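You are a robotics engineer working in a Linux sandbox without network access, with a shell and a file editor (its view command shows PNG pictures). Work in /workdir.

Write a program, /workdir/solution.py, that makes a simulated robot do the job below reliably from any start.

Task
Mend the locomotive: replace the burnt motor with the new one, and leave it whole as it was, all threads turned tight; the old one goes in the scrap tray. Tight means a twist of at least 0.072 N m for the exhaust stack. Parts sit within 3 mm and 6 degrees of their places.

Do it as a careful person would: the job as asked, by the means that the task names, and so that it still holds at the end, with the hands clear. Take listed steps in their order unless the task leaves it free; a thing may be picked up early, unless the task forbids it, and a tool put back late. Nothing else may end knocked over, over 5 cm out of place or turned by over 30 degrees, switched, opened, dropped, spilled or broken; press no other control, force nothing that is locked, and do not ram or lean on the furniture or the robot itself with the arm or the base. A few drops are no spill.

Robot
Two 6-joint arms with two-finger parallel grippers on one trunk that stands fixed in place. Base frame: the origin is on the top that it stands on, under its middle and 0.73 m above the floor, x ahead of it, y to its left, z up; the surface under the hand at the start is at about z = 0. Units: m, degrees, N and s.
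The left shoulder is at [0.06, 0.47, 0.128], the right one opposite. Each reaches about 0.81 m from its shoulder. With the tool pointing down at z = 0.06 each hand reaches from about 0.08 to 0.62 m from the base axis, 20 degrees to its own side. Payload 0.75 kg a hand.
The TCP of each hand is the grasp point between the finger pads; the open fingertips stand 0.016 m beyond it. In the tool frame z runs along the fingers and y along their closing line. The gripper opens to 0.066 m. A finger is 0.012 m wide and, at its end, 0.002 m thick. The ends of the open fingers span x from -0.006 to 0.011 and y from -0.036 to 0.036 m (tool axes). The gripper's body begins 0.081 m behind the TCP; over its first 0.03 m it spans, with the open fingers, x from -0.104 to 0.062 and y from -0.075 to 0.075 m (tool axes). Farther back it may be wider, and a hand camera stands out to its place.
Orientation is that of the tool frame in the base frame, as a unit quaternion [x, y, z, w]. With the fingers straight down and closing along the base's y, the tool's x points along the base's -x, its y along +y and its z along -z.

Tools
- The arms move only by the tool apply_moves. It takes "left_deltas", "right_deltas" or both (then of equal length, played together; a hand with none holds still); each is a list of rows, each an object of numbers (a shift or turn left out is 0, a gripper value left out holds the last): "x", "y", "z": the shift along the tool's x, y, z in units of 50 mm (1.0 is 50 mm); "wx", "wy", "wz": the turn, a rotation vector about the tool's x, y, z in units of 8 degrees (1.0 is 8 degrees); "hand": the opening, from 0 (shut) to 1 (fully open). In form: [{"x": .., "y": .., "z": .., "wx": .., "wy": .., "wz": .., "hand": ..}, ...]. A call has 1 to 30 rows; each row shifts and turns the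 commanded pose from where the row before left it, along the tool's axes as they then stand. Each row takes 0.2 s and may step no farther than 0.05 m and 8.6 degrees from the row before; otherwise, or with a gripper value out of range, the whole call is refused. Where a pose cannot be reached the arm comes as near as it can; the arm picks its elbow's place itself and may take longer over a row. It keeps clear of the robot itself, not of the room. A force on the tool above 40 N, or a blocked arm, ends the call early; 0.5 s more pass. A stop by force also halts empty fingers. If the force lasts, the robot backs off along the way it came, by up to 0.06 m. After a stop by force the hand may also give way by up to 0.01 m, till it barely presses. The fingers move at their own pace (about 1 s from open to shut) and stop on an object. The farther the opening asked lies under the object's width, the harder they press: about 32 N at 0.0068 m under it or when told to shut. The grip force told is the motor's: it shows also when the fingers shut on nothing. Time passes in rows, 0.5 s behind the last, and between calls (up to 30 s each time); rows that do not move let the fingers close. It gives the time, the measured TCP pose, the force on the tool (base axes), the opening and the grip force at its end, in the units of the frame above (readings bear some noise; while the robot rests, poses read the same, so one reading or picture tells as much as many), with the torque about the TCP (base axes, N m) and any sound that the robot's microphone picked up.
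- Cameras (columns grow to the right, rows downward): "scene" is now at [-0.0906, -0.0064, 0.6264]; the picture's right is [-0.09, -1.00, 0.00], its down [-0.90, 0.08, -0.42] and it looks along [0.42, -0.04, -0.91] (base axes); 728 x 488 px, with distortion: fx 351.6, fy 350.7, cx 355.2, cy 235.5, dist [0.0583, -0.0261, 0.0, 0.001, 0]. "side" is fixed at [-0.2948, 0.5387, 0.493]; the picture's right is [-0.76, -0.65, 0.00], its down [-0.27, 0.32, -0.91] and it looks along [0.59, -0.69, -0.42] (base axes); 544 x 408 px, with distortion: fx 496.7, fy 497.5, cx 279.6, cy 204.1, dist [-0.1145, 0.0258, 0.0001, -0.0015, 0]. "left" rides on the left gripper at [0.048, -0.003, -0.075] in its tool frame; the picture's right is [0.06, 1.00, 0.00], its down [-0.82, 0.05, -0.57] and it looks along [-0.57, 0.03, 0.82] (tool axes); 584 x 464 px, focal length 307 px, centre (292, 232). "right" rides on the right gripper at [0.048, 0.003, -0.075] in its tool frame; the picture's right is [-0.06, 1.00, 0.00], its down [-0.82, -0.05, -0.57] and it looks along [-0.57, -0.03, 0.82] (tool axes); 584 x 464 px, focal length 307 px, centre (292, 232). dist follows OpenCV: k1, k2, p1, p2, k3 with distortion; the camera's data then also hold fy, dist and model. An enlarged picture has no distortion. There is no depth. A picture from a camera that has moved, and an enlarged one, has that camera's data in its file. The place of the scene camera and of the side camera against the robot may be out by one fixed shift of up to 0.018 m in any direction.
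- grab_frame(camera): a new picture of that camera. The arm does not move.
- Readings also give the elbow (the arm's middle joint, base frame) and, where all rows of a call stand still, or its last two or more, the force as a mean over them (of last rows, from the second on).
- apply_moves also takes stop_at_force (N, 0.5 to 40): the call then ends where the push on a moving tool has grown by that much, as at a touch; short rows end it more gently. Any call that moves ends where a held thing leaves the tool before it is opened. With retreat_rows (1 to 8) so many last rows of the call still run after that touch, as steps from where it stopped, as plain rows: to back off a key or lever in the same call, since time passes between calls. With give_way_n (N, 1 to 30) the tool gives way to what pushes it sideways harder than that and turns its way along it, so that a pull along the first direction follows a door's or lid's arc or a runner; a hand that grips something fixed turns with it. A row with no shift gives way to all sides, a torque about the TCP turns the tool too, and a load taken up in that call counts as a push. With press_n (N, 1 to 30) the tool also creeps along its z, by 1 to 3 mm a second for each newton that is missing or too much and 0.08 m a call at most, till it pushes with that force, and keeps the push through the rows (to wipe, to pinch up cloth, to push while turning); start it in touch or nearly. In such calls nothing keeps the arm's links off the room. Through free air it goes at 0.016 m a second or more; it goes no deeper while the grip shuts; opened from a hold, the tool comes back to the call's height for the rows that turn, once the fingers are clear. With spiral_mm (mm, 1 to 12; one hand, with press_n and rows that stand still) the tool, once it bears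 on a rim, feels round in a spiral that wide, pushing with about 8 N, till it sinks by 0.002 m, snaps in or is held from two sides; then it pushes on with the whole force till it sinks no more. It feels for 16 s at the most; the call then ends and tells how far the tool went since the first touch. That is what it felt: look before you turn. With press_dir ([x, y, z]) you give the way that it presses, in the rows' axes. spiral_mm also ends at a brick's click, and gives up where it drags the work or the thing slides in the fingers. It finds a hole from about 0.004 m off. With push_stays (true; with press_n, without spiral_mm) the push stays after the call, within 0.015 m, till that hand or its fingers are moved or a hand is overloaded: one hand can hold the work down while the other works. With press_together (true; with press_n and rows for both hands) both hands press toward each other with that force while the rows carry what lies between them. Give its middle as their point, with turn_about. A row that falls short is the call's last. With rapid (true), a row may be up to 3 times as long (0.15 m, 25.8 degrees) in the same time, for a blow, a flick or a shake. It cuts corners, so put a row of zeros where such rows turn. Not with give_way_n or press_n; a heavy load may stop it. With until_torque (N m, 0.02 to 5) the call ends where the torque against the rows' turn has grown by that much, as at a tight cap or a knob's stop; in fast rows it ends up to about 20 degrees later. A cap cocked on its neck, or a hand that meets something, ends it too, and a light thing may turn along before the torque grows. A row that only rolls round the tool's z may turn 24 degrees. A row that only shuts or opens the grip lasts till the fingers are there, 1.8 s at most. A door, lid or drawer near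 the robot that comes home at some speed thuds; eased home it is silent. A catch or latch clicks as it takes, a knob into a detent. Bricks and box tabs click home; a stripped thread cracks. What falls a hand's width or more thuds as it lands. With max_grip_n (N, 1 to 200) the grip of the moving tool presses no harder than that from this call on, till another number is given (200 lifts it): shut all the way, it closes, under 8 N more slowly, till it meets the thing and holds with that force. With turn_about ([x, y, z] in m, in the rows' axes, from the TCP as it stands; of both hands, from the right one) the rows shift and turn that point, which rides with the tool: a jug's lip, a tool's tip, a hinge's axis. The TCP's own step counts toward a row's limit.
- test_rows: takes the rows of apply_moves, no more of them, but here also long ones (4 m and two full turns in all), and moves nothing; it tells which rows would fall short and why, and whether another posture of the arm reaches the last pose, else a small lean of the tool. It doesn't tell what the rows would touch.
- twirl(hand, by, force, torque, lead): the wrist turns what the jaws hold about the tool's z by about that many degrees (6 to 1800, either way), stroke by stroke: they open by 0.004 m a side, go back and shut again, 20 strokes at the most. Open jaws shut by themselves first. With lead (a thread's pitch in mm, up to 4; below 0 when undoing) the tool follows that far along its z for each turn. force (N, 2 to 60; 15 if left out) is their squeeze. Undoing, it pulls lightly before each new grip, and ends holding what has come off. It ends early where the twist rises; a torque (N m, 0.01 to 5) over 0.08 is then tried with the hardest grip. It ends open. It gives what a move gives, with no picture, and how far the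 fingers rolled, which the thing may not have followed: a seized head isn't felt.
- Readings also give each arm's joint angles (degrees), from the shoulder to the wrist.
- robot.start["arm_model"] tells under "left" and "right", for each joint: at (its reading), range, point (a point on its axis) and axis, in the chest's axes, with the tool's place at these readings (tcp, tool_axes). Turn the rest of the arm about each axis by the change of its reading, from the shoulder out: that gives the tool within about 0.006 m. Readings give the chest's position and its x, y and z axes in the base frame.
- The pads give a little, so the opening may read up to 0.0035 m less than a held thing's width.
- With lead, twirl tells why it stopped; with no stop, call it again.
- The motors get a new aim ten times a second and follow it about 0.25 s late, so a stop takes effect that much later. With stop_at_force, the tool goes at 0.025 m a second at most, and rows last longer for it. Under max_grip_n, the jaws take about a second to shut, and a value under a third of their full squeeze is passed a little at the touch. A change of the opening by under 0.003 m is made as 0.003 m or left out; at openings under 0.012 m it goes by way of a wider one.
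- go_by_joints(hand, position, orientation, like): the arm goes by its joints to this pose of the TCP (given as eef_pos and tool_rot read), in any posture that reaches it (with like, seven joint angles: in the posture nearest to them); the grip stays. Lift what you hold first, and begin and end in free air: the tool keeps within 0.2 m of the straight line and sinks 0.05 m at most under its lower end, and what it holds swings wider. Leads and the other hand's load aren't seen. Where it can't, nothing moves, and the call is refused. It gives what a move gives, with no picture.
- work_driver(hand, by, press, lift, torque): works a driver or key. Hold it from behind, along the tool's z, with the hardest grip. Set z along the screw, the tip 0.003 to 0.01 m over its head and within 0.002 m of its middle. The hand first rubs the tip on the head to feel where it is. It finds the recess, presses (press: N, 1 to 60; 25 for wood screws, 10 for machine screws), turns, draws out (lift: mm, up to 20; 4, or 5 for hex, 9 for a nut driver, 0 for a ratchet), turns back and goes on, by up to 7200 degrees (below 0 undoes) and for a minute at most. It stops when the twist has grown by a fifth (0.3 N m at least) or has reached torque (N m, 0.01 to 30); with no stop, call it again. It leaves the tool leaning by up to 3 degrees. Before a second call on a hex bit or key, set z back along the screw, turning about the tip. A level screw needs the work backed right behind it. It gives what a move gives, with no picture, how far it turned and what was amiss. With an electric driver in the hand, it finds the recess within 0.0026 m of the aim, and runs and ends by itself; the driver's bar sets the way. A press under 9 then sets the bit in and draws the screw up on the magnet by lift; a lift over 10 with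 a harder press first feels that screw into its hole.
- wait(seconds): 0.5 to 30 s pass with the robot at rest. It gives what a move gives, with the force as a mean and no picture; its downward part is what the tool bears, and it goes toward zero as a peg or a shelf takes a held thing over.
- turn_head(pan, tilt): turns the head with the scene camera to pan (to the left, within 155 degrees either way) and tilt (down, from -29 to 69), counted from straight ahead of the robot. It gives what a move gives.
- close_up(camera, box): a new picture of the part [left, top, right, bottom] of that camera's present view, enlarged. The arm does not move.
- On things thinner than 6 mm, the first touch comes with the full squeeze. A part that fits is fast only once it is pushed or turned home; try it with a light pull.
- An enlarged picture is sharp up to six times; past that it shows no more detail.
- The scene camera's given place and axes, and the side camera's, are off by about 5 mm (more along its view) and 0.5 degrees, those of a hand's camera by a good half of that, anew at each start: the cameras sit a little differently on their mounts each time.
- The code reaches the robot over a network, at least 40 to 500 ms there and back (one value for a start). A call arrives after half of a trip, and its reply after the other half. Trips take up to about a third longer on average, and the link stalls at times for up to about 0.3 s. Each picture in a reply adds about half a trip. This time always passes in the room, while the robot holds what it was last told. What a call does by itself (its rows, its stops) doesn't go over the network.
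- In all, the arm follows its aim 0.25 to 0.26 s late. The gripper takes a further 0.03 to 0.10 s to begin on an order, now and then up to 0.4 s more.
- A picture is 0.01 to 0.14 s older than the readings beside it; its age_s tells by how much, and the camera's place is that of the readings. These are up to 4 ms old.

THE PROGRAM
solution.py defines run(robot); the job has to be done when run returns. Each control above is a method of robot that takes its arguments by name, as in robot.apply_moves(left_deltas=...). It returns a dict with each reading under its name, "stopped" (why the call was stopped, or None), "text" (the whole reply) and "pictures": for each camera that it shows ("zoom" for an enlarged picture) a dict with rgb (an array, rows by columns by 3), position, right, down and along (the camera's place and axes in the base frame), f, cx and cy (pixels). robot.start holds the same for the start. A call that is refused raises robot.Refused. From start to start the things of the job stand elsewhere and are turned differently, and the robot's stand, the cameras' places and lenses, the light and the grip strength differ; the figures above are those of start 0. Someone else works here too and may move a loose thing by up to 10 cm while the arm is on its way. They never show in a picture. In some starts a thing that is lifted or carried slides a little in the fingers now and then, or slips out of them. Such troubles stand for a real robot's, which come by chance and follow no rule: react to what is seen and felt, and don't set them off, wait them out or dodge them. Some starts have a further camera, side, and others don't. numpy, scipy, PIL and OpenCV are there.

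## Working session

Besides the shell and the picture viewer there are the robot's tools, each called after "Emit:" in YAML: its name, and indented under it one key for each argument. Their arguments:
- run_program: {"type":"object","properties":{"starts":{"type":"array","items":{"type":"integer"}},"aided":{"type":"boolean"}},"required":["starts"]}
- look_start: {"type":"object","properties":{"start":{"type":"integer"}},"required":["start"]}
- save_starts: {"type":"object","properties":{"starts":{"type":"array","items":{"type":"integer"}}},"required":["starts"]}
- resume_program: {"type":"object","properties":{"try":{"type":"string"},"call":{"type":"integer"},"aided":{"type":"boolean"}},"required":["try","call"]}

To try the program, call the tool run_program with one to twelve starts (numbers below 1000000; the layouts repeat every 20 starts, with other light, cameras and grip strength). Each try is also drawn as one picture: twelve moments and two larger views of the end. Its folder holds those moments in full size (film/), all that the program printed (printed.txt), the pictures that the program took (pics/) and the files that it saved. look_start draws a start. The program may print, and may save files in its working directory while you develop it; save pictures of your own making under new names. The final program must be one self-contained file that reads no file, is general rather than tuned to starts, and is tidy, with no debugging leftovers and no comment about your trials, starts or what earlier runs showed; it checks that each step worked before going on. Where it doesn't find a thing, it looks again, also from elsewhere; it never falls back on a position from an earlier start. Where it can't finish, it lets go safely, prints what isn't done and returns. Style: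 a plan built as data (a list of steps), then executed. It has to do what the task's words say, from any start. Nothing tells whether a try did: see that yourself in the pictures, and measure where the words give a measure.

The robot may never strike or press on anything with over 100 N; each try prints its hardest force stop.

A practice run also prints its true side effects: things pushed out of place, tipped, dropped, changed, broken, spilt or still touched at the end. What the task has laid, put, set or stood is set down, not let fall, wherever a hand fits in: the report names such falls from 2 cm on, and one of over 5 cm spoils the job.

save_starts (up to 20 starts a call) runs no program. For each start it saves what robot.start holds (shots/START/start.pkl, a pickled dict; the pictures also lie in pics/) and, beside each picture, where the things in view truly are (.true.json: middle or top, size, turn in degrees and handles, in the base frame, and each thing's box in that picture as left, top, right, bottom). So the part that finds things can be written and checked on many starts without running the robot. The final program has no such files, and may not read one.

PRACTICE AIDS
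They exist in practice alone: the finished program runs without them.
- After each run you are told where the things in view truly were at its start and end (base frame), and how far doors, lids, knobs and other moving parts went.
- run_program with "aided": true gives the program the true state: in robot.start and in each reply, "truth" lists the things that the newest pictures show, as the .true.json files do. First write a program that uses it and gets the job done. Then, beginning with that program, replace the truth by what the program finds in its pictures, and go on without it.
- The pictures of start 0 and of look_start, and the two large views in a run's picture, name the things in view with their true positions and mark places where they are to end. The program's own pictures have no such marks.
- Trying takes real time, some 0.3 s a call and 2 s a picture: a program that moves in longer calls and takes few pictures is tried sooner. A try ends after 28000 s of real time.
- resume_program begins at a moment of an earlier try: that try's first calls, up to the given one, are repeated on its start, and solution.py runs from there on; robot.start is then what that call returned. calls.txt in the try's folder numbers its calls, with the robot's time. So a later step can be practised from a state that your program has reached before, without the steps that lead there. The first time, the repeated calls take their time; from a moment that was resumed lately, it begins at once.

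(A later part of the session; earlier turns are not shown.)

```bash
cd /workdir; cat src/c_vision.py
```

```text
# --------------------------------------------------------------------------------- vision

Fit = namedtuple("Fit", "pose score colour length")
WAYS = 12


def ramp(x, low, high):
    return np.clip((x - low) / (high - low), 0, 1)


class View:
    """One picture. camera is its pose in the base frame; screens are (shape, pose, margin) in the way."""

    def __init__(self, picture, camera=None):
        rgb, self.f = picture["rgb"], picture["f"]
        self.centre = np.array([picture["cx"], picture["cy"]]) - 0.5
        if picture.get("dist") is not None:
            K = np.array([[self.f, 0, self.centre[0]], [0, self.f, self.centre[1]], [0, 0, 1]])
            lens = K.copy()
            lens[1, 1] = picture["fy"]
            rgb = cv2.undistort(rgb, lens, np.array(picture["dist"]), None, K)
        self.camera = told_camera(picture) if camera is None else camera
        self.rgb, self.size = rgb, np.array(rgb.shape[1::-1])
        self.image = cv2.GaussianBlur(rgb.astype(np.float32), (0, 0), 0.7)
        self.screens, self.maps = [], {}

    def project(self, points):
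        return self.pixels(carry(inv(self.camera), points))

    def pixels(self, local):
        return local[..., :2] / np.maximum(local[..., 2:], MM) * self.f + self.centre

    def on_level(self, pixel, z):
        """Where the ray through a pixel meets the level z."""
        ray = self.camera[:3, :3] @ np.r_[(np.asarray(pixel) - self.centre) / self.f, 1]
        return self.camera[:3, 3] + ray * (z - self.camera[2, 3]) / ray[2]

    def in_sight(self, points, screens):
        pixel = self.project(points)
        ok = ((pixel > 3) & (pixel < self.size - 4)).all(1)
        for shape, T, margin in screens:
            back = inv(T)
            ok[ok] = ~shape.hides(carry(back, self.camera[:3, 3]), carry(back, points[ok]), margin)
        return ok

    def shows(self, shape, T, points):
        """Which points of the shape at T are in the picture and in plain sight."""
        return self.in_sight(carry(T, points), [(shape, T, -0.15 * MM)] + self.screens)

    def outline(self, shape, T, step=4.0):
        points, ways = shape.edge_points(carry(inv(T), self.camera[:3, 3]), step / self.f)
        ok = self.shows(shape, T, points)
        return points[ok], ways[ok]

    def colour(self, name):
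        """How much each pixel looks like a named colour, 0 to 1."""
        if name not in self.maps:
            r, g, b = cv2.split(cv2.GaussianBlur(self.image, (0, 0), 1.0) + 6)
            self.maps[name] = COLOURS[name](r, g, b).astype(np.float32)
        return self.maps[name]

    def edge_distance(self):
        """For each of a dozen directions, how far each pixel is from an edge that runs that way."""
        if "edges" not in self.maps:
            image = cv2.GaussianBlur(self.image, (0, 0), 0.7)
            level = cv2.GaussianBlur(norm(image, axis=2), (0, 0), 1.5) + 60
            dx, dy = (cv2.Sobel(image, cv2.CV_32F, *d) / 8 / level[..., None] for d in ((1, 0), (0, 1)))
            xx, yy, xy = (dx * dx).sum(2), (dy * dy).sum(2), (dx * dy).sum(2)
            angle, strength = 0.5 * np.arctan2(2 * xy, xx - yy), np.sqrt(xx + yy) * 10000
            found = cv2.Canny((strength * np.cos(angle)).astype(np.int16), (strength * np.sin(angle)).astype(np.int16),
                              200, 380, L2gradient=True) > 0
            turn = angle / np.pi * WAYS
            self.maps["edges"] = np.stack([cv2.distanceTransform(
                (~(found & (abs((turn - k + WAYS / 2) % WAYS - WAYS / 2) < 1.1))).astype(np.uint8), cv2.DIST_L2, 3)
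                for k in range(WAYS)]).clip(0, 99)
        return self.maps["edges"]

    def nearest_edges(self, pixel, normal, reach):
        """How far along each normal the likeliest edge lies, and how clear it is."""
        offset = np.arange(-reach - 1, reach + 1.01, 0.5)
        along = normal[:, ::-1] * [1, -1]
        profile = 0
        for k in range(-2, 3):
            at = ((pixel + k * along)[:, None] + offset[:, None] * normal[:, None]).astype(np.float32)
            profile = profile + cv2.remap(self.image, at, None, cv2.INTER_LINEAR, borderMode=cv2.BORDER_REPLICATE) / 5
        slope, offset = norm(profile[:, 2:] - profile[:, :-2], axis=2), offset[1:-1]
        contrast = slope / (norm(profile[:, 1:-1], axis=2) + 60)
        peak = (slope[:, 1:-1] >= slope[:, :-2]) & (slope[:, 1:-1] > slope[:, 2:])
        merit = peak * np.minimum(contrast[:, 1:-1], 0.08) * np.exp(-0.5 * (offset[1:-1] / (0.6 * reach)) ** 2)
        row, i = np.arange(len(pixel)), merit.argmax(1) + 1
        a, b, c = slope[row, i - 1], slope[row, i], slope[row, i + 1]
        fine = 0.5 * np.clip(0.5 * (a - c) / np.minimum(a - 2 * b + c, -1e-6), -1, 1)
        return offset[i] + fine, ramp(contrast[row, i], 0.015, 0.055) * peak.any(1)

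    def painted(self, shape, T, count=900):
        """Points on the faces in sight, by colour."""
        if not len(shape.paint):
            return {}
        points, paint = shape.face_points(count)
        ok = self.shows(shape, T, points)
        return {name: points[ok & (paint == name)] for name in COLOURS if (ok & (paint == name)).any()}

    def colour_match(self, painted, local):
        """The share of the painted points that show their colour, for each pose in the camera's frame."""
        total, count = np.zeros(len(local)), 0
        for name, points in painted.items():
            pixel = self.pixels(points @ local[:, :3, :3].transpose(0, 2, 1) + local[:, None, :3, 3])
            u, v = np.clip(pixel.round().astype(int), 0, self.size - 1).transpose(2, 0, 1)
            total += self.colour(name)[v, u].sum(1)
            count += len(points)
        return total / count if count else total + 1

    def refine(self, shape, T, guess, unsure, reaches=(6, 4, 3, 2, 2)):
        """Pulls the shape's edges onto those of the picture, from T on and not far from the guess."""
        pivot = guess @ pose(shape.middle)
        to_camera, firm = inv(self.camera), 1 / unsure ** 2
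        for reach in reaches:
            points, ways = self.outline(shape, T)
            if len(points) < 12:
                return Fit(T, 0.0, 0.0, 0.0)
            pixel = self.project(carry(T, points))
            normal = unit(self.project(carry(T, points + 0.1 * MM * ways)) - pixel)[:, ::-1] * [-1, 1]
            offset, clear = self.nearest_edges(pixel, normal, reach)
            target = pixel + offset[:, None] * normal
            for k in range(5):
                world = carry(T, points)
                local = carry(to_camera, world)
                miss = ((self.pixels(local) - target) * normal).sum(1)
                pull = np.c_[normal, -(normal * local[:, :2]).sum(1) / local[:, 2]] * self.f / local[:, 2:]
                pull = pull @ to_camera[:3, :3] @ pivot[:3, :3]
                J = np.c_[pull, np.cross(carry(inv(pivot), world), pull)]
                scale = max(0.6, 0.35 * reach * 0.8 ** k)
                weight = clear / (1 + (miss / scale) ** 2) ** 2 / (8 * scale ** 2)
                strayed = untwist(inv(pivot) @ T @ inv(guess) @ pivot)
                step = np.linalg.solve(J.T @ (J * weight[:, None]) + np.diag(firm), J.T @ (weight * miss) + firm * strayed)
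                T = pivot @ twist(-step) @ inv(pivot) @ T
        colour = self.colour_match(self.painted(shape, T), (to_camera @ T)[None])[0]
        return Fit(T, np.mean((clear > 0.3) & (abs(miss) < 1)), colour, 4 * local[:, 2].sum() / self.f / shape.size)

    def likeness(self, points, ways, painted, local, blur):
        """How well an outline and its colours match the picture, to within blur pixels, at each pose in the camera's frame."""
        turn = local[:, :3, :3].transpose(0, 2, 1).astype(np.float32)
        at = points.astype(np.float32) @ turn + local[:, None, :3, 3].astype(np.float32)
        along = ways.astype(np.float32) @ turn
        run = along[..., :2] * at[..., 2:] - at[..., :2] * along[..., 2:]
        way = np.round(np.arctan2(run[..., 0], -run[..., 1]) / np.pi * WAYS).astype(int) % WAYS
        u, v = np.clip(self.pixels(at).round().astype(int), 0, self.size - 1).transpose(2, 0, 1)
        return (1 / (1 + (self.edge_distance()[way, v, u] / blur) ** 2)).mean(1) + 0.6 * self.colour_match(painted, local)

    def rough_places(self, shape, guess, unsure, keep):
        """A few likely poses round the guess, by a search that narrows from coarse to fine."""
        points, ways = self.outline(shape, guess, 3.0)
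        if len(points) < 12:
            return []
        thin = np.linspace(0, len(points) - 1, min(len(points), 180)).astype(int)
        points, ways = points[thin], ways[thin]
        painted = self.painted(shape, guess, 250)
        pivot, rng = guess @ pose(shape.middle), np.random.default_rng(0)
        before, after = inv(self.camera) @ pivot, inv(pivot) @ guess
        depth, radius = norm(before[:3, 3]), norm(points - shape.middle, axis=1).mean()
        per_pixel = depth / self.f * np.r_[1, 1, 1, np.full(3, 1 / radius)]
        per_pixel[2] *= min(3, depth / radius)
        trials = np.vstack([np.zeros(6), rng.normal(size=(3000, 6)) * unsure])
        blur = np.clip(np.sort(unsure / per_pixel)[-2] * 0.4, 3, 16)
        while True:
            moves = np.tile(np.eye(4), (len(trials), 1, 1))
            moves[:, :3, :3], moves[:, :3, 3] = Rotation.from_rotvec(trials[:, 3:]).as_matrix(), trials[:, :3]
            merit = self.likeness(points, ways, painted, before @ moves @ after, blur) - 0.002 * ((trials / unsure) ** 2).sum(1)
            order, best = np.argsort(-merit), []
            while len(order) and len(best) < (keep if blur <= 2 else 20):
                best.append(trials[order[0]])
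                order = order[norm((trials[order] - best[-1]) / per_pixel, axis=1) > 1.5 * blur]
            if blur <= 2:
                return [pivot @ twist(v) @ after for v in best]
            jitter = np.minimum(per_pixel * blur * 0.6, unsure * 0.5)
            trials = np.vstack([best, np.repeat(best, 60, 0) + rng.normal(size=(60 * len(best), 6)) * jitter])
            blur = max(2, blur * 0.7)

    def locate(self, shape, guess, unsure, keep=4, shakes=12):
        """The best fit of the shape near the guess; unsure is along and about the shape's axes."""
        middle, rng = pose(shape.middle), np.random.default_rng(0)

        def worth(fit):
            return merit_of(fit) - 0.004 * np.sum((untwist(inv(guess @ middle) @ fit.pose @ middle) / unsure) ** 2)

        starts = [guess] + self.rough_places(shape, guess, unsure, keep)
        best = max((self.refine(shape, T, guess, unsure) for T in starts), key=worth)
        for _ in range(shakes):
            pivot = best.pose @ middle
            nearer = unit(inv(pivot)[:3] @ self.camera[:, 3]) * rng.normal() * unsure[2]
            shake = untwist(inv(pivot) @ guess @ middle) * [0, 0, 0, 1, 1, 0] + np.r_[nearer, 0, 0, 0]
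            shake += rng.normal(size=6) * np.minimum(unsure, spread(0.7, 0.7, 1, 0.5))
            best = max(best, self.refine(shape, pivot @ twist(shake) @ inv(middle), guess, unsure), key=worth)
        return best

    def verify(self, shape, guess, unsure, *wider):
        """The fit near the guess, unless a wider search finds one that is clearly better."""
        near, *far = (self.locate(shape, guess, axes) for axes in (unsure, *wider))
        return max([near, *filter(convincing, far)], key=lambda fit: merit_of(fit) + 0.07 * (fit is near))

    def sweep(self, shape, place, radius, yaws=range(0, 360, 45)):
        """The best fit of the shape standing within about that radius of a place, turned any way."""
        unsure = spread(radius / 2 / MM, 5, 1, 16)
        return max((self.locate(shape, pose(place, spin("z", yaw)), unsure, 2, 0) for yaw in yaws), key=merit_of)

    def tumbled(self, shape, guess, rests):
        """The best fit of the shape lying about where the guess does: on a side that it rests on, or any way up."""
        rng, eye, place = np.random.default_rng(0), self.camera[:3, 3], carry(guess, shape.middle)
        blur, floor = 0.055 * shape.size * self.f / norm(place - eye), carry(guess, shape.corners)[:, 2].min()
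        points, paint = shape.face_points(80)
        painted = {name: points[paint == name] for name in COLOURS if (paint == name).any()}
        lies = [(pose(turn=spin("z", yaw)) @ shape.laid(down), 0.0) for down in rests for yaw in range(0, 360, 15)]
        lies += [(shape.laid(-turn[2], turn), rng.uniform(0, 0.012)) for turn in Rotation.random(500, rng).as_matrix()]
        found = []
        for T, rise in lies:
            T = shifted(T, *place[:2], floor + rise)
            points, ways = shape.edge_points(carry(inv(T), eye), 2 * blur / self.f)
            ok = ~shape.hides(carry(inv(T), eye), points)
            trials = np.tile(T, (200, 1, 1))
            trials[:, :2, 3] += rng.normal(size=(200, 2)) * shape.size / 6
            likeness = self.likeness(points[ok], ways[ok], painted, inv(self.camera) @ trials, blur)
            found.append((likeness.max(), trials[likeness.argmax()]))
        unsure = spread(60 * shape.size, 60 * shape.size, 9, 9)
        fits = sorted((self.locate(shape, T, unsure, 2, 0) for _, T in sorted(found, key=first)[-24:]), key=evidence)
        return max((self.locate(shape, fit.pose, 0.7 * unsure, 3, 6) for fit in fits[-4:]), key=evidence)

    def blobs(self, colour, radius, paper):
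        """(strength, place) of the spots of about that radius where the table, short of the paper, has that colour."""
        x, y = np.meshgrid(np.arange(-0.15, 0.75, 3 * MM), np.arange(-0.65, 0.65, 3 * MM))
        table, eye = np.stack([x, y, 0 * x], axis=2), self.camera[:3, 3]
        seen = (x < np.interp(y, paper[:, 1], paper[:, 0])) & (np.hypot(x, y) > 0.055)
        seen &= np.hypot(x - eye[0], y - eye[1]) < 1.5 * eye[2]
        seen[seen] = self.in_sight(table[seen], self.screens)
        if not seen.any():
            return []
        rgb = cv2.remap(self.image, self.project(table).astype(np.float32), None, cv2.INTER_LINEAR) + 1
        match = COLOURS[colour](*cv2.split(rgb * WOOD / np.median(rgb[seen], axis=0) + 6)) * seen
        near, wide = (gaussian_filter(match, blur) / np.maximum(gaussian_filter(seen * 1.0, blur), least)
                      for blur, least in ((0.23 * radius / MM, 0.6), (0.58 * radius / MM, 0.3)))
        strength = near - 0.9 * wide
        peak = (strength == maximum_filter(strength, int(radius / MM))) & (strength > 0.05)
        return list(zip(strength[peak], table[peak]))

    def patches(self, colour, level):
        """The places on that level of the patches of a colour, the largest first."""
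        mask = cv2.morphologyEx((self.colour(colour) > 0.5).astype(np.uint8), cv2.MORPH_CLOSE, np.ones((5, 5)))
        _, _, stats, centres = cv2.connectedComponentsWithStats(mask)
        return [self.on_level(centres[k], level) * [1, 1, 0] for k in 1 + np.argsort(-stats[1:, 4]) if stats[k, 4] > 40]

    def paper_foot(self):
        """Points along the line where, going away from the robot, the wood gives way to paper or wall."""
        x, y = np.meshgrid(np.arange(0.15, 0.85, 0.005), np.arange(-0.45, 0.45, 0.01))
        table = np.c_[x.ravel(), y.ravel(), np.zeros(x.size)]
        seen = self.in_sight(table, self.screens).reshape(x.shape)
        pixel = self.project(table).astype(np.float32).reshape(*x.shape, 2)
        red, _, blue = cv2.split(cv2.remap(self.image, pixel, None, cv2.INTER_LINEAR) + 1)
        wood = seen & (x < 0.4)
        pale = seen & (blue / red > 1.25 * np.median((blue / red)[wood])) & (red > 0.6 * np.median(red[wood]))
        pale = cv2.morphologyEx(pale.astype(np.uint8), cv2.MORPH_OPEN, np.ones((3, 3)))
        foot = grey_opening(np.where(pale.any(1), x[0, pale.argmax(1)], x.max()), 15)
        return np.c_[foot, y[:, 0], np.zeros(len(y))]


def merit_of(fit):
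    return fit.score + 0.5 * fit.colour


def evidence(fit):
    """How much speaks for a fit: the edges found, less those missed, and the colours."""
    return (0.5 * fit.score - 0.2) * fit.length + 0.5 * fit.colour


def agreement(views, shape, T):
    """Fits the shape to one view after the other. Gives all the evidence, the pose, and the second best score."""
    fits = []
    for view in views:
        fits.append(view.locate(shape, T, spread(2.5, 2.5, 3, 3), 1, 2))
        T = fits[-1].pose if fits[-1].score > 0.5 else T
    return sum(map(evidence, fits)), T, sorted(fit.score * convincing(fit) for fit in fits)[-2:][0]


def convincing(fit):
    return fit.score > 0.4 and fit.colour > 0.2 and merit_of(fit) > 0.75


def told_camera(picture):
    axes = np.c_[picture["right"], picture["down"], picture["along"]]
    return pose(picture["position"], Rotation.from_matrix(axes).as_matrix())


COLOURS = {
    "yellow": lambda r, g, b: ramp(b / r, 0.42, 0.27) * ramp(g / r, 0.35, 0.48) * ramp(r, 40, 70),
    "red": lambda r, g, b: ramp(g / r, 0.55, 0.38) * ramp(b / g, 0.5, 0.7) * ramp(r, 30, 50),
    "green": lambda r, g, b: ramp(g / r, 1.05, 1.3) * ramp(g / b, 1.0, 1.2),
    "blue": lambda r, g, b: ramp(b / r, 1.1, 1.4) * ramp(b / g, 1.0, 1.2),
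    "pale": lambda r, g, b: ramp(b / r, 0.55, 0.7) * ramp(r, 70, 110) * ramp(b / r, 1.4, 1.2),
    "black": lambda r, g, b: ramp(r + g + b, 260, 160),
    "sooty": lambda r, g, b: ramp(r + g + b, 300, 60),
    "white": lambda r, g, b: ramp(b / r, 0.6, 0.75) * ramp(r + g + b, 220, 450),
}
WOOD = np.array([190.0, 145.0, 95.0])
MISTAKEN_FOR = {"sooty": ("black", "dark"), "white": ("pale", "grey", "blue")}
```

```bash
cd /workdir; cat src/d_things.py src/e_arm.py
```

```text
# --------------------------------------------------------------------------------- things

LOCO, TRAY, REST = "locomotive", "scrap tray", "motor rest"
STACK, BONNET, BATTERY, CLIP = "exhaust stack", "engine bonnet", "battery pack", "motor clip"
OLD_MOTOR, NEW_MOTOR = "burnt motor", "new motor"


def fingers(width):
    """What the fingers hide from the hand's camera, in the tool's frame."""
    blade = np.array([[10.3, 0, 16.2], [0, 0, 16.2], [10.3, 2, 16.2], [0, 2, 16.2], [16.2, 16, -15], [-12, 16, -15],
                      [-23.5, 6, -48], [-23.5, 30, -48], [16, 6, -20]])
    carriage = np.array([[16.2, 8, -15], [16.2, 17, -15], [27, 4, -50], [27, 45, -50], [0, 4, -70], [0, 45, -70],
                         [-20, 6, -45], [29, 4, -62], [29, 45, -62]])
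    apart = [0, width / 2 / MM, 0]
    return Shape(coloured(None, both_sides(blade + apart, carriage + apart)))


def finger_edges(width):
    line = np.array([[15.75, 15.95, -15], [10.05, 1.72, 16], [10.05, -0.13, 16], [0.05, -0.13, 16], [-20.55, 5.6, -40]])
    return Shape([], both_sides(line + [0, width / 2 / MM, 0]))


def chassis():
    roof = [(40 * u, 111 - 7 * u * u) for u in np.linspace(-1, 1, 9)] + [(40, 102), (-40, 102)]
    cab = [box(-92, -40, -37, 37, 38, 76.5)] + both_sides(box(-92, -87, 32, 37, 76.5, 102), box(-45, -40, 32, 37, 76.5, 102))
    cradle = (both_sides(bevelled(-22, 22, 14.5, 18, 38, 46.1, 1.2), *both_ends(bevelled(10.5, 14.5, 18, 22.5, 38, 46.1, 1.5)))
              + both_ends(bevelled(20, 23.3, -15.6, 15.6, 38, 44.4, 1.2)))
    blocks = both_sides(*both_ends(bevelled(48, 58.5, 15, 24.5, 38, 45, 2.5)))
    post = [lathe(68, (5, 38), (5, 80)), lathe(68, (2.9, 80), (2.9, 95.5), (1.9, 98))]
    return Shape(coloured("grey", [box(-95, 95, -38, 38, 33.5, 38)] + post) + coloured("yellow", cab)
                 + coloured("pale", [prism(-95, -39, roof), box(48, 55, -9, 9, 38, 54)])
                 + coloured("red", both_ends(box(95, 99, -38, 38, 12, 38)))
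                 + coloured("black", both_ends(box(99, 108, -9, 9, 20, 31)))
                 + coloured("dark", cradle, [22, 0, 0]) + coloured("dark", blocks, [26, 0, 0]))


def motor(can, cap):
    flank = np.linspace(-1, 1, 7) * np.arcsin(11 / 14)
    body = [(side * 14 * np.cos(a), 11 + 14 * np.sin(a)) for side in (1, -1) for a in flank]
    worm = [(4.6 * np.cos(a), 11 + 4.6 * np.sin(a)) for a in np.arange(16) * np.pi / 8]
    return Shape([(can, prism(-20, 14, body)), (cap, prism(14, 20, body))]
                 + coloured("brass", [prism(-40, -23.6, worm)] + both_sides(box(20, 25.4, 3.5, 6.5, 10, 12))))


def clip():
    return Shape(coloured("pale", [box(-30.1, 30.1, -22.5, 22.5, 23, 26)]
                          + both_sides(bevelled(-27.8, 27.8, 16.5, 20.1, 26, 30.5, 1.2), box(-10, 10, 18.5, 22.4, 0, 23))
                          + both_ends(bevelled(26.5, 30.1, -20.1, 20.1, 26, 30.5, 1.2))))


def bonnet():
    hole = lathe(42, (4.3, 54.1))
    rim = np.array([[59, 25, -0.1], [59, -25, -0.1], [-59, -25, -0.1], [-59, 25, -0.1]])
    grille = np.array([[62.1, 20, 7], [62.1, -20, 7], [62.1, -20, 47], [62.1, 20, 47]])
    louvres = [np.array([[x - 10, 28.5, z], [x + 10, 28.5, z]]) for x in (-36, 0, 36) for z in (25.7, 41.9)]
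    return Shape([("yellow", box(-62, 62, -28, 28, 0, 54))],
                 [np.vstack([ring, ring[:1]]) for ring in (hole, rim, grille)] + both_sides(*louvres))


SHAPES = {
    LOCO: chassis(),
    TRAY: Shape(coloured("red", [box(-61, 61, -46, 46, 0, 4)] + both_sides(box(-65, 65, 46, 50, 0, 26))
                         + both_ends(box(61, 65, -50, 50, 0, 26)))),
    REST: Shape(coloured("blue", [box(-55, 55, -35, 35, 0, 6)] + both_sides(box(-30, 30, 17, 23, 6, 10)))),
    STACK: Shape(coloured("black", [lathe(0, (9.7, 0), (9.7, 19), (5, 22.3)), lathe(0, (5, 22.3), (5, 36))])),
    BONNET: bonnet(),
    BATTERY: Shape([("green", np.vstack([box(-26, 26, -16, 16, 2, 14), box(-24, 24, -14, 14, 0, 16)]))],
                   both_sides(*[np.array([[-24, y, 16.1], [24, y, 16.1]]) for y in (5.0, 5.6)])),
    CLIP: clip(),
    OLD_MOTOR: motor("black", "black"),
    NEW_MOTOR: motor("pale", "blue"),
}


Grip = namedtuple("Grip", "pose width")
Part = namedtuple("Part", "seat grip squeeze entry proud leeway")


def part(seat, grip, width, squeeze, entry, proud, leeway=(6, 5, 6, 6)):
    """Where a part sits in the locomotive, how it is held, how far over its seat it meets its guides,
    how far over it it may stand once it is in them, and how far it may be out of place in the fingers."""
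    return Part(pose(np.array(seat) * MM), Grip(pose(np.array(grip) * MM, pointing_down(180)), width * MM),
                squeeze, entry * MM, proud * MM, spread(*leeway))


PARTS = {
    STACK: part(seat=(68, 0, 92), grip=(0, 0, 21), width=19.4, squeeze=30, entry=6, proud=4.4, leeway=(1.8, 5, 2.5, 90)),
    BONNET: part(seat=(26, 0, 38), grip=(-2, 0, 44), width=56, squeeze=22, entry=9, proud=3.5),
    BATTERY: part(seat=(22, 0, 64), grip=(-3, 0, 22), width=32, squeeze=20, entry=4.5, proud=2.2),
    CLIP: part(seat=(22, 0, 38), grip=(-3, 0, 32), width=45, squeeze=32, entry=8, proud=3.5),
    OLD_MOTOR: part(seat=(22, 0, 38), grip=(-3, 0, 25.5), width=28, squeeze=22, entry=6.4, proud=4.1),
    NEW_MOTOR: part(seat=(22, 0, 38), grip=(-3, 0, 25.5), width=28, squeeze=22, entry=6.4, proud=4.1),
}
BUILD = (NEW_MOTOR, CLIP, BATTERY, BONNET, STACK)
THREAD_LENGTH = 5 * MM

# How a part is dealt with once it has fallen. spot: its most telling colour and the radius of that.
# rests: the sides that it can lie on, the best first, each group with how far off it may be let go.
# pinches: the line that the fingers close along, the width there, how doubtful that hold is, and
# points between the pads. twins: the turns that leave the part as it was.
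Loose = namedtuple("Loose", "spot rests pinches twins", defaults=[[np.eye(3)]])
X, Y, Z = np.eye(3)


def lattice(xs, ys, zs):
    return list(product(xs, ys, zs))


def loose_motor(spot):
    can, rim = lattice((-13, 0, 13), [0], [11]), lattice([0], (-12.5, 12.5), [11]) + lattice([0], (-8, 0, 8), (1.8, 20.2))
    pinches = [(spin("x", roll) @ Y, 28, 0, can) for roll in (0, 20, -20, 40, -40)] + [(Z, 22, 0, can), (X, 40, 1.5, rim)]
    rolled = [spin("x", roll) @ -Z for roll in (53, -53, 127, -127)]
    return Loose(spot, [(24, -Z, Z), (8, *rolled), (8, Y, -Y)], pinches, [np.eye(3), spin("x", 180)])


LOOSE = {
    STACK: Loose(("sooty", 9 * MM), [(12, -Z), (44, X, -X)],
                 [(Y, 19.4, 0, [(0, 0, 6), (0, 0, 13)]), (Y, 10, 1, [(0, 0, 31)]), (Z, 36, 1, [(0, 0, 18)])],
                 [spin("z", turn) for turn in range(0, 360, 15)]),
    BONNET: Loose(("yellow", 28 * MM), [(20, -Z), (8, X, -X), (20, Y, -Y), (20, Z)],
                  [(Y, 56, 0, lattice((-52, -26, 0, 26, 52), [0], (12, 42))),
                   (Z, 54, 0.3, lattice((-52, -26, 0, 26, 52), (-20, 20), [27]))]),
    BATTERY: Loose(("green", 14 * MM), [(40, -Z), (8, X, -X, Y, -Y), (40, Z)],
                   [(Y, 32, 0, lattice((-19, 0, 19), [0], (6, 10))), (X, 52, 0, lattice([0], (-10, 0, 10), (6, 10))),
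                    (Z, 16, 0, lattice((-18, 0, 18), (-8, 8), [8]))]),
    CLIP: Loose(("white", 16 * MM), [(12, -Z), (36, spin("y", 49) @ -Z, spin("y", -49) @ -Z), (8, Y, -Y), (40, Z)],
                [(Y, 45, 0, [(0, 0, 9), (0, 0, 18)]), (Y, 45, 1.5, lattice((-22, 22), [0], [24.5])),
                 (X, 60, 0.8, lattice([0], (-15, 0, 15), [25])), (X, 20, 0.6, lattice([0], (-20.4, 20.4), [8]))]),
    OLD_MOTOR: loose_motor(("sooty", 13 * MM)),
    NEW_MOTOR: loose_motor(("blue", 5 * MM)),
}


@cache
def locomotive(fitted):
    """The locomotive with those of its parts that can show."""
    showing = [name for name in fitted if name in (BONNET, STACK) or BONNET not in fitted]
    return joined([(SHAPES[LOCO], np.eye(4))] + [(SHAPES[name], PARTS[name].seat) for name in showing])


POLE = lathe(0, (50, 15), *[(30, z) for z in range(40, 450, 40)], sides=16) * MM


# ---------------------------------------------------------------------------------- grips

FULL_OPENING = 0.066
FINGERTIPS, PADS = pose([0, 0, 0.016]), pose([0.005, 0, 0.012])
HALF_TURN = pose(turn=spin("z", 180))
MOST_TILT, MOST_SLANT = 62, 36


def opening_for(width):
    return min(width + 12 * MM, FULL_OPENING)


def hand_boxes(opening):
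    """The room that the fingers, their rail and the cameras' boom take, in the tool's frame."""
    half = opening / 2 / MM
    return [box(-12, 17, -half - 16, half + 16, -15, 16) * MM, box(-24, 30, -half - 32, half + 32, -48, -15) * MM,
            box(-40, 40, -77, 77, -250, -60) * MM, box(-104, 62, -28, 28, -250, -75) * MM]


@cache
def hand(opening):
    return Shape(fingers(opening).solids + coloured(None, [corners / MM for corners in hand_boxes(opening)[2:]]))


def tightness(room):
    """What it costs to work with so little room; light things and the soft arm give a little."""
    return np.inf if room < -4 * MM else 0.7 * max(0, 3 - room / MM) + 5 * max(0, -room / MM)


def strain(T, width, floor=0.0):
    """What it costs to have the hand lean as it does at T, so near the floor."""
    tilt = 180 - lean(T)
    if tilt > MOST_TILT or abs(T[2, 1]) > np.sin(np.radians(MOST_SLANT)):
        return np.inf
    return (tilt / 64) ** 2 + tightness((hand(opening_for(width)).corners @ T[2, :3]).min() + T[2, 3] - floor)


def way_out(T, corners):
    """The shift, along the fingers' faces and as steeply up as they allow, that takes them clear of a part."""
    way = unit(Z - T[:3, 1] * T[2, 1])
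    return way * max(0.033, ((corners - (T @ FINGERTIPS)[:3, 3]) @ way).max() + 2 * MM)


def best_rest(name, grip):
    """How the hand best lays down a part held so: the cost, its pose as it is let go, and as it comes to rest."""
    shape, rests, hanging = SHAPES[name], LOOSE[name].rests, grip.pose[:3, 2]
    ways = [(3 * len(rests), hanging, hanging)]
    for rank, (slack, *sides) in enumerate(rests):
        for side in [side for side in sides if side @ hanging > np.cos(np.radians(MOST_TILT + slack))]:
            axis = unit(np.cross(side, hanging))
            for short in range(0, slack + 1, 4):
                down = Rotation.from_rotvec(axis * np.radians(short)).apply(side)
                ways.append((3 * rank + short / slack + strain(shape.laid(down) @ grip.pose, grip.width), down, side))
    cost, down, side = min(ways, key=first)
    return cost, shape.laid(down), shape.laid(side, shape.laid(down)[:3, :3])


@cache
def grips(name):
    """(cost, grip) of the ways to hold a part: the usual one, and pinches by how near to upright they can bring it."""
    shape, usual = SHAPES[name], PARTS[name].grip
    found = [(-4, usual), (-3, Grip(HALF_TURN @ usual.pose, usual.width))]
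    for line, width, doubt, points in LOOSE[name].pinches:
        for point, sign, angle in product(np.array(points) * MM, (1, -1), range(0, 360, 8)):
            grip = Grip(pose(point, swing(Y, sign * line).as_matrix() @ spin("y", angle)) @ inv(PADS), width * MM)
            if hand(grip.width + 3 * MM).distance(carry(inv(grip.pose), shape.skin(3 * MM))) > 0.4 * MM:
                found.append((best_rest(name, grip)[0] + doubt + 6 * norm(point - shape.middle), grip))
    return found


def ways_to_take(name, T):
    """(cost, pose of the part, grip) for the grips that suit a part as it lies at T, the best first."""
    shape, ways = SHAPES[name], []
    low = lowest(T, [shape.corners])
    for twin in LOOSE[name].twins:
        lie = T @ shape.turned(twin)
        ways += [(cost + strain(lie @ grip.pose, grip.width, low * (low < 0.012)) + 0.01 * norm(twin - np.eye(3)), lie, grip)
                 for cost, grip in grips(name)]
    return sorted((way for way in ways if way[0] < np.inf), key=first)

# ----------------------------------------------------------------------------------- arms

JOINTS = [0, 1, 3, 4, 5, 6]
FRICTION_PLAY = np.radians([0.2, 1.1, 0.35, 0.22, 0.3, 0.22])
BIAS_SPREAD = np.radians([1.0, 1.0, 1.2, 2.0, 2.0, 3.0, 1.5, 2.0, 4.0, 4.0])
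MOUNT_SPREAD = np.r_[np.array([0.6, 0.15, 0.3]) * MM, np.radians([0.4, 0.4, 0.4])]
UPPER_ARM = 0.3
STILL = {"x": 0.0}


class Link:
    """The robot, its newest readings, and whether a catch has been heard."""

    def __init__(self, robot):
        self.robot, self.reading, self.snapped = robot, robot.start, False

    def call(self, name, **arguments):
        try:
            reply = getattr(self.robot, name)(**arguments)
        except self.robot.Refused as refusal:
            raise Trouble(f"{name} was refused: {refusal}") from refusal
        if "left_eef_pos" in reply:
            self.reading = reply
        heard = reply["text"].partition("heard:")[2].partition("\n")[0]
        self.snapped |= "snap" in heard or "click" in heard
        return reply

    def picture(self, camera, window=None):
        if window is None:
            return self.call("grab_frame", camera=camera)["pictures"][camera]
        return self.call("close_up", camera=camera, box=[float(side) for side in window])["pictures"]["zoom"]

    def framed(self, camera, points, margin):
        """A picture of just the part of the view that holds these points, given in the camera's frame."""
        whole = self.robot.start["pictures"][camera]
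        size = np.array(whole["rgb"].shape[1::-1])
        depth = np.maximum(points[:, 2:], 0.02)
        pixel = points[:, :2] / depth * whole["f"] + [whole["cx"], whole["cy"]]
        pad = margin / depth * whole["f"]
        low, high = np.clip((pixel - pad).min(0), 0, size), np.clip((pixel + pad).max(0), 0, size)
        half = size / 2 * max(((high - low) / size).max(), 0.25)
        if half[0] > 0.45 * size[0]:
            return self.picture(camera)
        middle = np.clip((low + high) / 2, half, size - half)
        return self.picture(camera, np.r_[middle - half, middle + half])


class Arm:
    """One arm: where its tool truly is, and moves that allow for the friction in its joints."""

    def __init__(self, link, side):
        self.link, self.side = link, side
        start = link.robot.start
        model, chest = start["arm_model"][side], np.array(start["chest position"]).round(3)
        self.home = np.radians(model["at"])[JOINTS]
        self.limits = np.radians(model["range"])[JOINTS]
        self.pivots, self.axes = np.array(model["point"])[JOINTS] + chest, unit(np.array(model["axis"])[JOINTS])
        self.sense = np.sign(self.axes[0, 2])
        self.home_tool = pose(model["tcp"] + chest, Rotation.from_matrix(np.transpose(model["tool_axes"])).as_matrix())
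        self.mount = inv(self.home_tool) @ told_camera(start["pictures"][side])
        self.bias, self.calibrated = np.zeros(len(BIAS_SPREAD)), False
        self.lag = np.array([-FRICTION_PLAY, FRICTION_PLAY])
        self.q = self.home
        self.read()
        self.aim = self.q

    def __getitem__(self, name):
        return self.link.reading[f"{self.side}_{name}"]

    @property
    def width(self):
        return self["gripper_width"]

    @property
    def tool(self):
        return self.true_tool(self.q)

    def bearing(self, T):
        """The heading from the shoulder to a pose."""
        away = T[:2, 3] - self.pivots[0, :2]
        return np.degrees(np.arctan2(away[1], away[0]))

    def span(self, T):
        return norm(T[:2, 3] - self.pivots[0, :2])

    def drawn_in(self, T, span):
        """The pose moved straight toward the shoulder till it is that far from it."""
        return shifted(T, *(self.pivots[0, :2] - T[:2, 3]) * (1 - span / self.span(T)))

    def chain(self, q):
        """The tool's pose at these joint angles, with each joint's axis and pivot."""
        T, axes, pivots = np.eye(4), [], []
        turns = Rotation.from_rotvec(self.axes * (q - self.home)[:, None]).as_matrix()
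        for turn, axis, pivot in zip(turns, self.axes, self.pivots):
            axes.append(T[:3, :3] @ axis)
            pivots.append(T[:3, :3] @ pivot + T[:3, 3])
            T = T @ pose(pivot - turn @ pivot, turn)
        return T @ self.home_tool, np.array(axes), np.array(pivots)

    def bend(self, q, bias):
        """How far the joints truly stand from their readings: fixed offsets and sag under the hand's weight."""
        _, axes, pivots = self.chain(q)
        lever = np.cross(pivots[5] - pivots, axes)[:, 2]
        return bias[:6] + np.r_[0, bias[6:], 0] * lever

    def true_tool(self, q, bias=None):
        return self.chain(q + self.bend(q, self.bias if bias is None else bias))[0]

    def solve(self, target, q):
        """Joint angles near q that put the tool's reading at the target, and how far they miss it."""
        for _ in range(40):
            T, axes, pivots = self.chain(q)
            miss = np.r_[target[:3, 3] - T[:3, 3], Rotation.from_matrix(target[:3, :3] @ T[:3, :3].T).as_rotvec()]
            if abs(miss).max() < 1e-5:
                break
            J = np.c_[np.cross(axes, T[:3, 3] - pivots), axes].T
            step = np.linalg.solve(J.T @ J + 1e-5 * np.eye(6), J.T @ miss)
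            q = q + step * min(1, 0.4 / abs(step).max())
        return q, abs(miss).max()

    def joints_for(self, target, near=None):
        """The readings at which the tool truly is at the target, or None if it is out of reach."""
        bearing = self.bearing(target)
        usual = np.radians([self.sense * bearing, 10, 70, 0, 100, self.sense * wrap(bearing - heading(target) - 180)])
        q, miss = self.solve(target, usual if near is None else near)
        if near is None:
            q[5] = np.radians(wrap(np.degrees(q[5])))
        q = q - self.bend(q - self.bend(q, self.bias), self.bias)
        inside = (q > self.limits[:, 0] + 0.03).all() and (q < self.limits[:, 1] - 0.03).all()
        return q if miss < 1e-3 and inside and q[2] > 0.2 and q[4] > 0.3 and self.elbow_out(q) < 0.108 else None

    def elbow_out(self, q):
        """How far the elbow stands out toward the wall on the robot's right."""
        return -UPPER_ARM * np.sin(q[1]) * np.sin(q[0]) * (self.side == "right")

    def reaches(self, T):
        """Whether the tool can be at this pose with room to spare in the joints."""
        q = self.joints_for(T)
        return q is not None and abs(q[5]) < 2.9 and q[2] > 0.33 and 0.45 < q[4] < 2.1 and self.elbow_out(q) < 0.098

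    def gets_to(self, T):
        """Whether the tool can come down to this pose from above."""
        return self.reaches(T) and self.reaches(shifted(T, z=0.035)) and self.reaches(self.stretched(shifted(T, z=0.14)))

    def elbow_room(self, obstacles, T):
        """How near the obstacles come to the arm's links when the hand is over T."""
        shoulder = pose(self.pivots[0] * [1, 1, 0], spin("z", self.bearing(T)))
        return clearance(obstacles, shoulder, [box(0, self.span(T), -0.03, 0.03, 0.16, 0.5)])

    def stretched(self, T):
        """The pose itself if it is in reach, else with the fingers leaning as far outward or inward as it takes."""
        across = spin("z", self.bearing(T))[:, 1]
        leaning = (pose(T[:3, 3], Rotation.from_rotvec(across * angle).as_matrix() @ T[:3, :3])
                   for angle in sorted(np.arange(-15, 16) * 0.04, key=abs))
        return next((A for A in leaning if self.reaches(A)), T)

    def read(self):
        told = pose(self["eef_pos"], Rotation.from_quat(self["tool_rot"]).as_matrix())
        self.q = self.solve(told, np.radians(self["joint angles"])[JOINTS])[0]

    def call(self, name, **arguments):
        reply = self.link.call(name, **arguments)
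        self.read()
        return reply

    def send(self, rows, **options):
        stopped = self.call("apply_moves", **{f"{self.side}_deltas": rows}, **options)["stopped"]
        if stopped:
            self.aim = self.q
        return stopped

    def line(self, q, target, pace):
        """Poses a row apart from these joint angles to the target: round the shoulder, the wrist turning as it can."""
        here, end = self.true_tool(q), self.joints_for(target)
        if end is None:
            raise Trouble(f"the {self.side} hand cannot reach that far")
        distance, angle = gap(here, target)
        angle = max(angle, np.degrees(abs(end - q)[[0, 3, 5]].sum()))
        count = int(np.ceil(max(distance / pace, angle / min(7.0, 600 * pace), 1e-3)))
        shoulder, sweep = self.pivots[0], wrap(self.bearing(target) - self.bearing(here))
        start, stop = here[:3, 3] - shoulder, spin("z", -sweep) @ (target[:3, 3] - shoulder)
        return [pose(shoulder + spin("z", sweep * t) @ (start + t * (stop - start)), self.true_tool(q + t * (end - q))[:3, :3])
                for t in np.arange(1, count + 1) / count]

    def path(self, targets, pace):
        """Joint angles through the targets, with a pause at each corner."""
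        path = [self.q]
        for target in targets:
            path += path[1:][-1:]
            for T in self.line(path[-1], target, pace):
                q = self.joints_for(T, path[-1])
                path.append(self.joints_for(self.stretched(T), path[-1]) if q is None else q)
                if path[-1] is None:
                    raise Trouble(f"the {self.side} hand cannot get there")
        return path

    def aim_at(self, aims, rest=0, opening=None, **options):
        """Sends the motors' aim through these joint angles. Tells why the call was stopped, if it was."""
        poses = [self.chain(q)[0] for q in [self.aim, *aims]]
        rows = [row for A, B in zip(poses, poses[1:]) for row in rows_between(A, B)] + [STILL] * rest
        if opening is not None:
            rows[0] = dict(rows[0], hand=float(opening / FULL_OPENING))
        self.aim = aims[-1]
        for k in range(0, len(rows), 30):
            stopped = self.send(rows[k:k + 30], **options)
            if stopped:
                return stopped
        return None

    def follow(self, path, opening=None, learn=True):
        """Leads each joint along the path by what its friction takes, and learns that from where it ends."""
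        mark, way, aims = path[0].copy(), np.zeros(6), []
        for q, ahead in zip(path, path[1:] + path[-1:]):
            moving = abs(ahead - mark) > np.radians(0.02)
            turned = moving & (np.sign(ahead - mark) != way)
            way[moving], mark[moving] = np.sign(ahead - mark)[moving], ahead[moving]
            if q is not path[0] or turned.any():
                aims.append(q + np.select([way < 0, way > 0], self.lag, self.lag.mean(0)))
        stopped = self.aim_at(aims + aims[-1:] * 2 + [path[-1] + self.lag.mean(0)], opening=opening)
        if stopped:
            raise Trouble(f"the {self.side} hand was stopped: {stopped}")
        if learn:
            short = np.clip(path[-1] - self.q, -FRICTION_PLAY, FRICTION_PLAY) * (way != 0)
            self.lag += short * np.where([way < 0, way > 0], 0.7, 0.35)
            play = np.clip((self.lag[1] - self.lag[0]) / 2, 0.4 * FRICTION_PLAY, 2 * FRICTION_PLAY)
            self.lag = self.lag.mean(0) + [-play, play]

    def relax(self):
        """Puts each joint's aim midway in its play, where it neither pushes nor creeps."""
        self.aim_at([self.q + self.lag.mean(0)])

    def go(self, *targets, pace=0.03, opening=None, learn=True):
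        self.follow(self.path(targets, pace), opening, learn)

    def settle(self, target, within, depth=0.0):
        """Creeps till the point at that depth along the fingers is about within that distance of its place."""
        point = np.array([0, 0, depth])
        for slack in within + np.arange(20) * 0.08 * MM:
            miss, angle = carry(target, point) - carry(self.tool, point), gap(self.tool, target)[1]
            if angle > 1.0 + slack / MM / 3 or norm(miss) > 5 * MM:
                self.go(target, pace=0.003)
            elif norm(miss[:2]) > slack or abs(miss[2]) > slack + 1 * MM:
                T, axes, pivots = self.chain(self.q)
                turns = np.linalg.solve(np.cross(axes, carry(T, point) - pivots)[:3].T, miss)
                self.aim_at([self.aim + np.r_[0.7 * turns, 0, 0, 0]])
            else:
                return
        raise Trouble(f"the {self.side} hand does not get to its place")

    def nodded(self, q, drop):
        """The joint angles at which the shoulder alone has lowered the tool by about so much."""
        return q + np.eye(6)[1] * drop / norm(self.chain(q)[0][:2, 3] - self.pivots[1, :2])

    def bear_down(self, step):
        """Nods the shoulder's aim down by a step. Tells how far the tool sank and what it then bears."""
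        height = self.tool[2, 3]
        if self.aim_at([self.nodded(self.aim, step)], rest=3):
            raise Trouble(f"the {self.side} hand met something hard")
        return height - self.tool[2, 3], self["mean force"][2]

    def lower(self, most):
        """Lowers the tool by the shoulder alone till it is held up."""
        floor = self.tool[2, 3] - most
        self.aim_at([np.where(np.arange(6) == 1, self.q + self.lag[1], self.aim)], rest=3)
        free, stalled = self["mean force"][2], 0
        while self.tool[2, 3] > floor:
            sank, load = self.bear_down(2 * MM)
            free, stalled = (min(free + 0.5, load), 0) if sank > 1 * MM else (free, stalled + 1)
            if stalled >= 5 or load > free + (7 if stalled >= 2 else 13):
                return
        raise Trouble(f"the {self.side} hand met nothing to set its load on")

    def press(self, most):
        """Bears down harder and harder till a catch snaps in, or the fingers slide; tells whether one did."""
        floor = self.tool[2, 3] - 4 * MM
        for _ in range(16):
            if self.link.snapped or self.bear_down(2 * MM)[1] > most or self.tool[2, 3] < floor:
                break
        return self.link.snapped

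    def roll(self, to, step=20.0, **options):
        """Rolls the wrist to that many degrees, counted clockwise from above. Tells whether a twist ended it."""
        end = np.r_[self.aim[:5], np.radians(to) * self.sense]
        count = int(np.ceil(np.degrees(abs(end[5] - self.aim[5])) / step + 1e-6))
        rows = [{"wz": float(np.degrees(end[5] - self.aim[5]) * self.sense / count / 8)}] * count
        self.aim = end
        stopped = self.send(rows, **options)
        if stopped and "torque" not in stopped:
            raise Trouble(f"the {self.side} hand was stopped: {stopped}")
        return bool(stopped)

    def wring(self, enough):
        """Rolls on by small steps till the twist is enough; tells whether it has come to that."""
        twists = [0.0] * 3
        for to in np.arange(np.degrees(self.aim[5]) * self.sense + 3, 170, 2)[:16]:
            self.roll(to)
            twists.append(self["torque"][2])
            if np.mean(twists[-3:]) > enough:
                return True
        return False

    def open(self, opening):
        self.send([{"hand": float(opening / FULL_OPENING)}])

    def shut(self, force):
        if self.send([{"hand": 0.0}, STILL], max_grip_n=force):
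            self.send([{"hand": 0.0}, STILL], max_grip_n=force)

    def view(self, points=None, margin=0.012):
        """A picture from the hand's camera, enlarged round these points of the base frame."""
        if points is None:
            picture = self.link.picture(self.side)
        else:
            picture = self.link.framed(self.side, carry(inv(self.tool @ self.mount), points), margin)
        return View(picture, self.tool @ self.mount)

    def screen(self):
        return fingers(self.width), self.tool, 0.7 * MM

    def find_camera(self):
        """Finds how the camera sits on its mount from where the open fingers show."""
        view = View(self.link.picture(self.side), self.mount)
        fit = view.locate(finger_edges(self.width), np.eye(4), spread(3, 3, 0.3, 0.3))
        if fit.score > 0.85:
            self.mount = inv(fit.pose) @ self.mount
        return fit.score > 0.85

    def calibrate(self, sightings, mount, unsure):
        """Learns the joints' offsets and the camera's seat from (joints, pose seen) of one thing on the table."""
        seen = self.true_tool(sightings[-1][0]) @ self.mount @ sightings[-1][1]

        def parts(x):
            stand = pose(np.r_[seen[:2, 3] + x[16:18], 0], spin("z", heading(seen) + np.degrees(x[18])))
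            return x[:10], FINGERTIPS @ twist(x[10:16]) @ inv(FINGERTIPS) @ mount, stand

        def misfit(x):
            bias, camera, stand = parts(x)
            misses = [untwist(inv(stand) @ self.true_tool(q, bias) @ camera @ T) / unsure for q, T in sightings]
            return np.concatenate(misses + [x[:10] / BIAS_SPREAD, x[10:16] / MOUNT_SPREAD])

        found = least_squares(misfit, np.r_[self.bias, np.zeros(9)], loss="soft_l1", f_scale=2.0, x_scale=0.01)
        self.bias, self.mount, stand = parts(found.x)
        return stand, np.sqrt(np.mean(found.fun ** 2))


def rows_between(A, B):
    distance, angle = gap(A, B)
    count = int(np.ceil(max(distance / 0.048, angle / 8.3, 1e-3)))
    steps = [untwist(inv(blend(A, B, k / count)) @ blend(A, B, (k + 1) / count)) for k in range(count)]
    return [dict(zip(("x", "y", "z", "wx", "wy", "wz"), np.r_[v[:3] / 0.05, np.degrees(v[3:]) / 8].tolist()))
            for v in steps]
```

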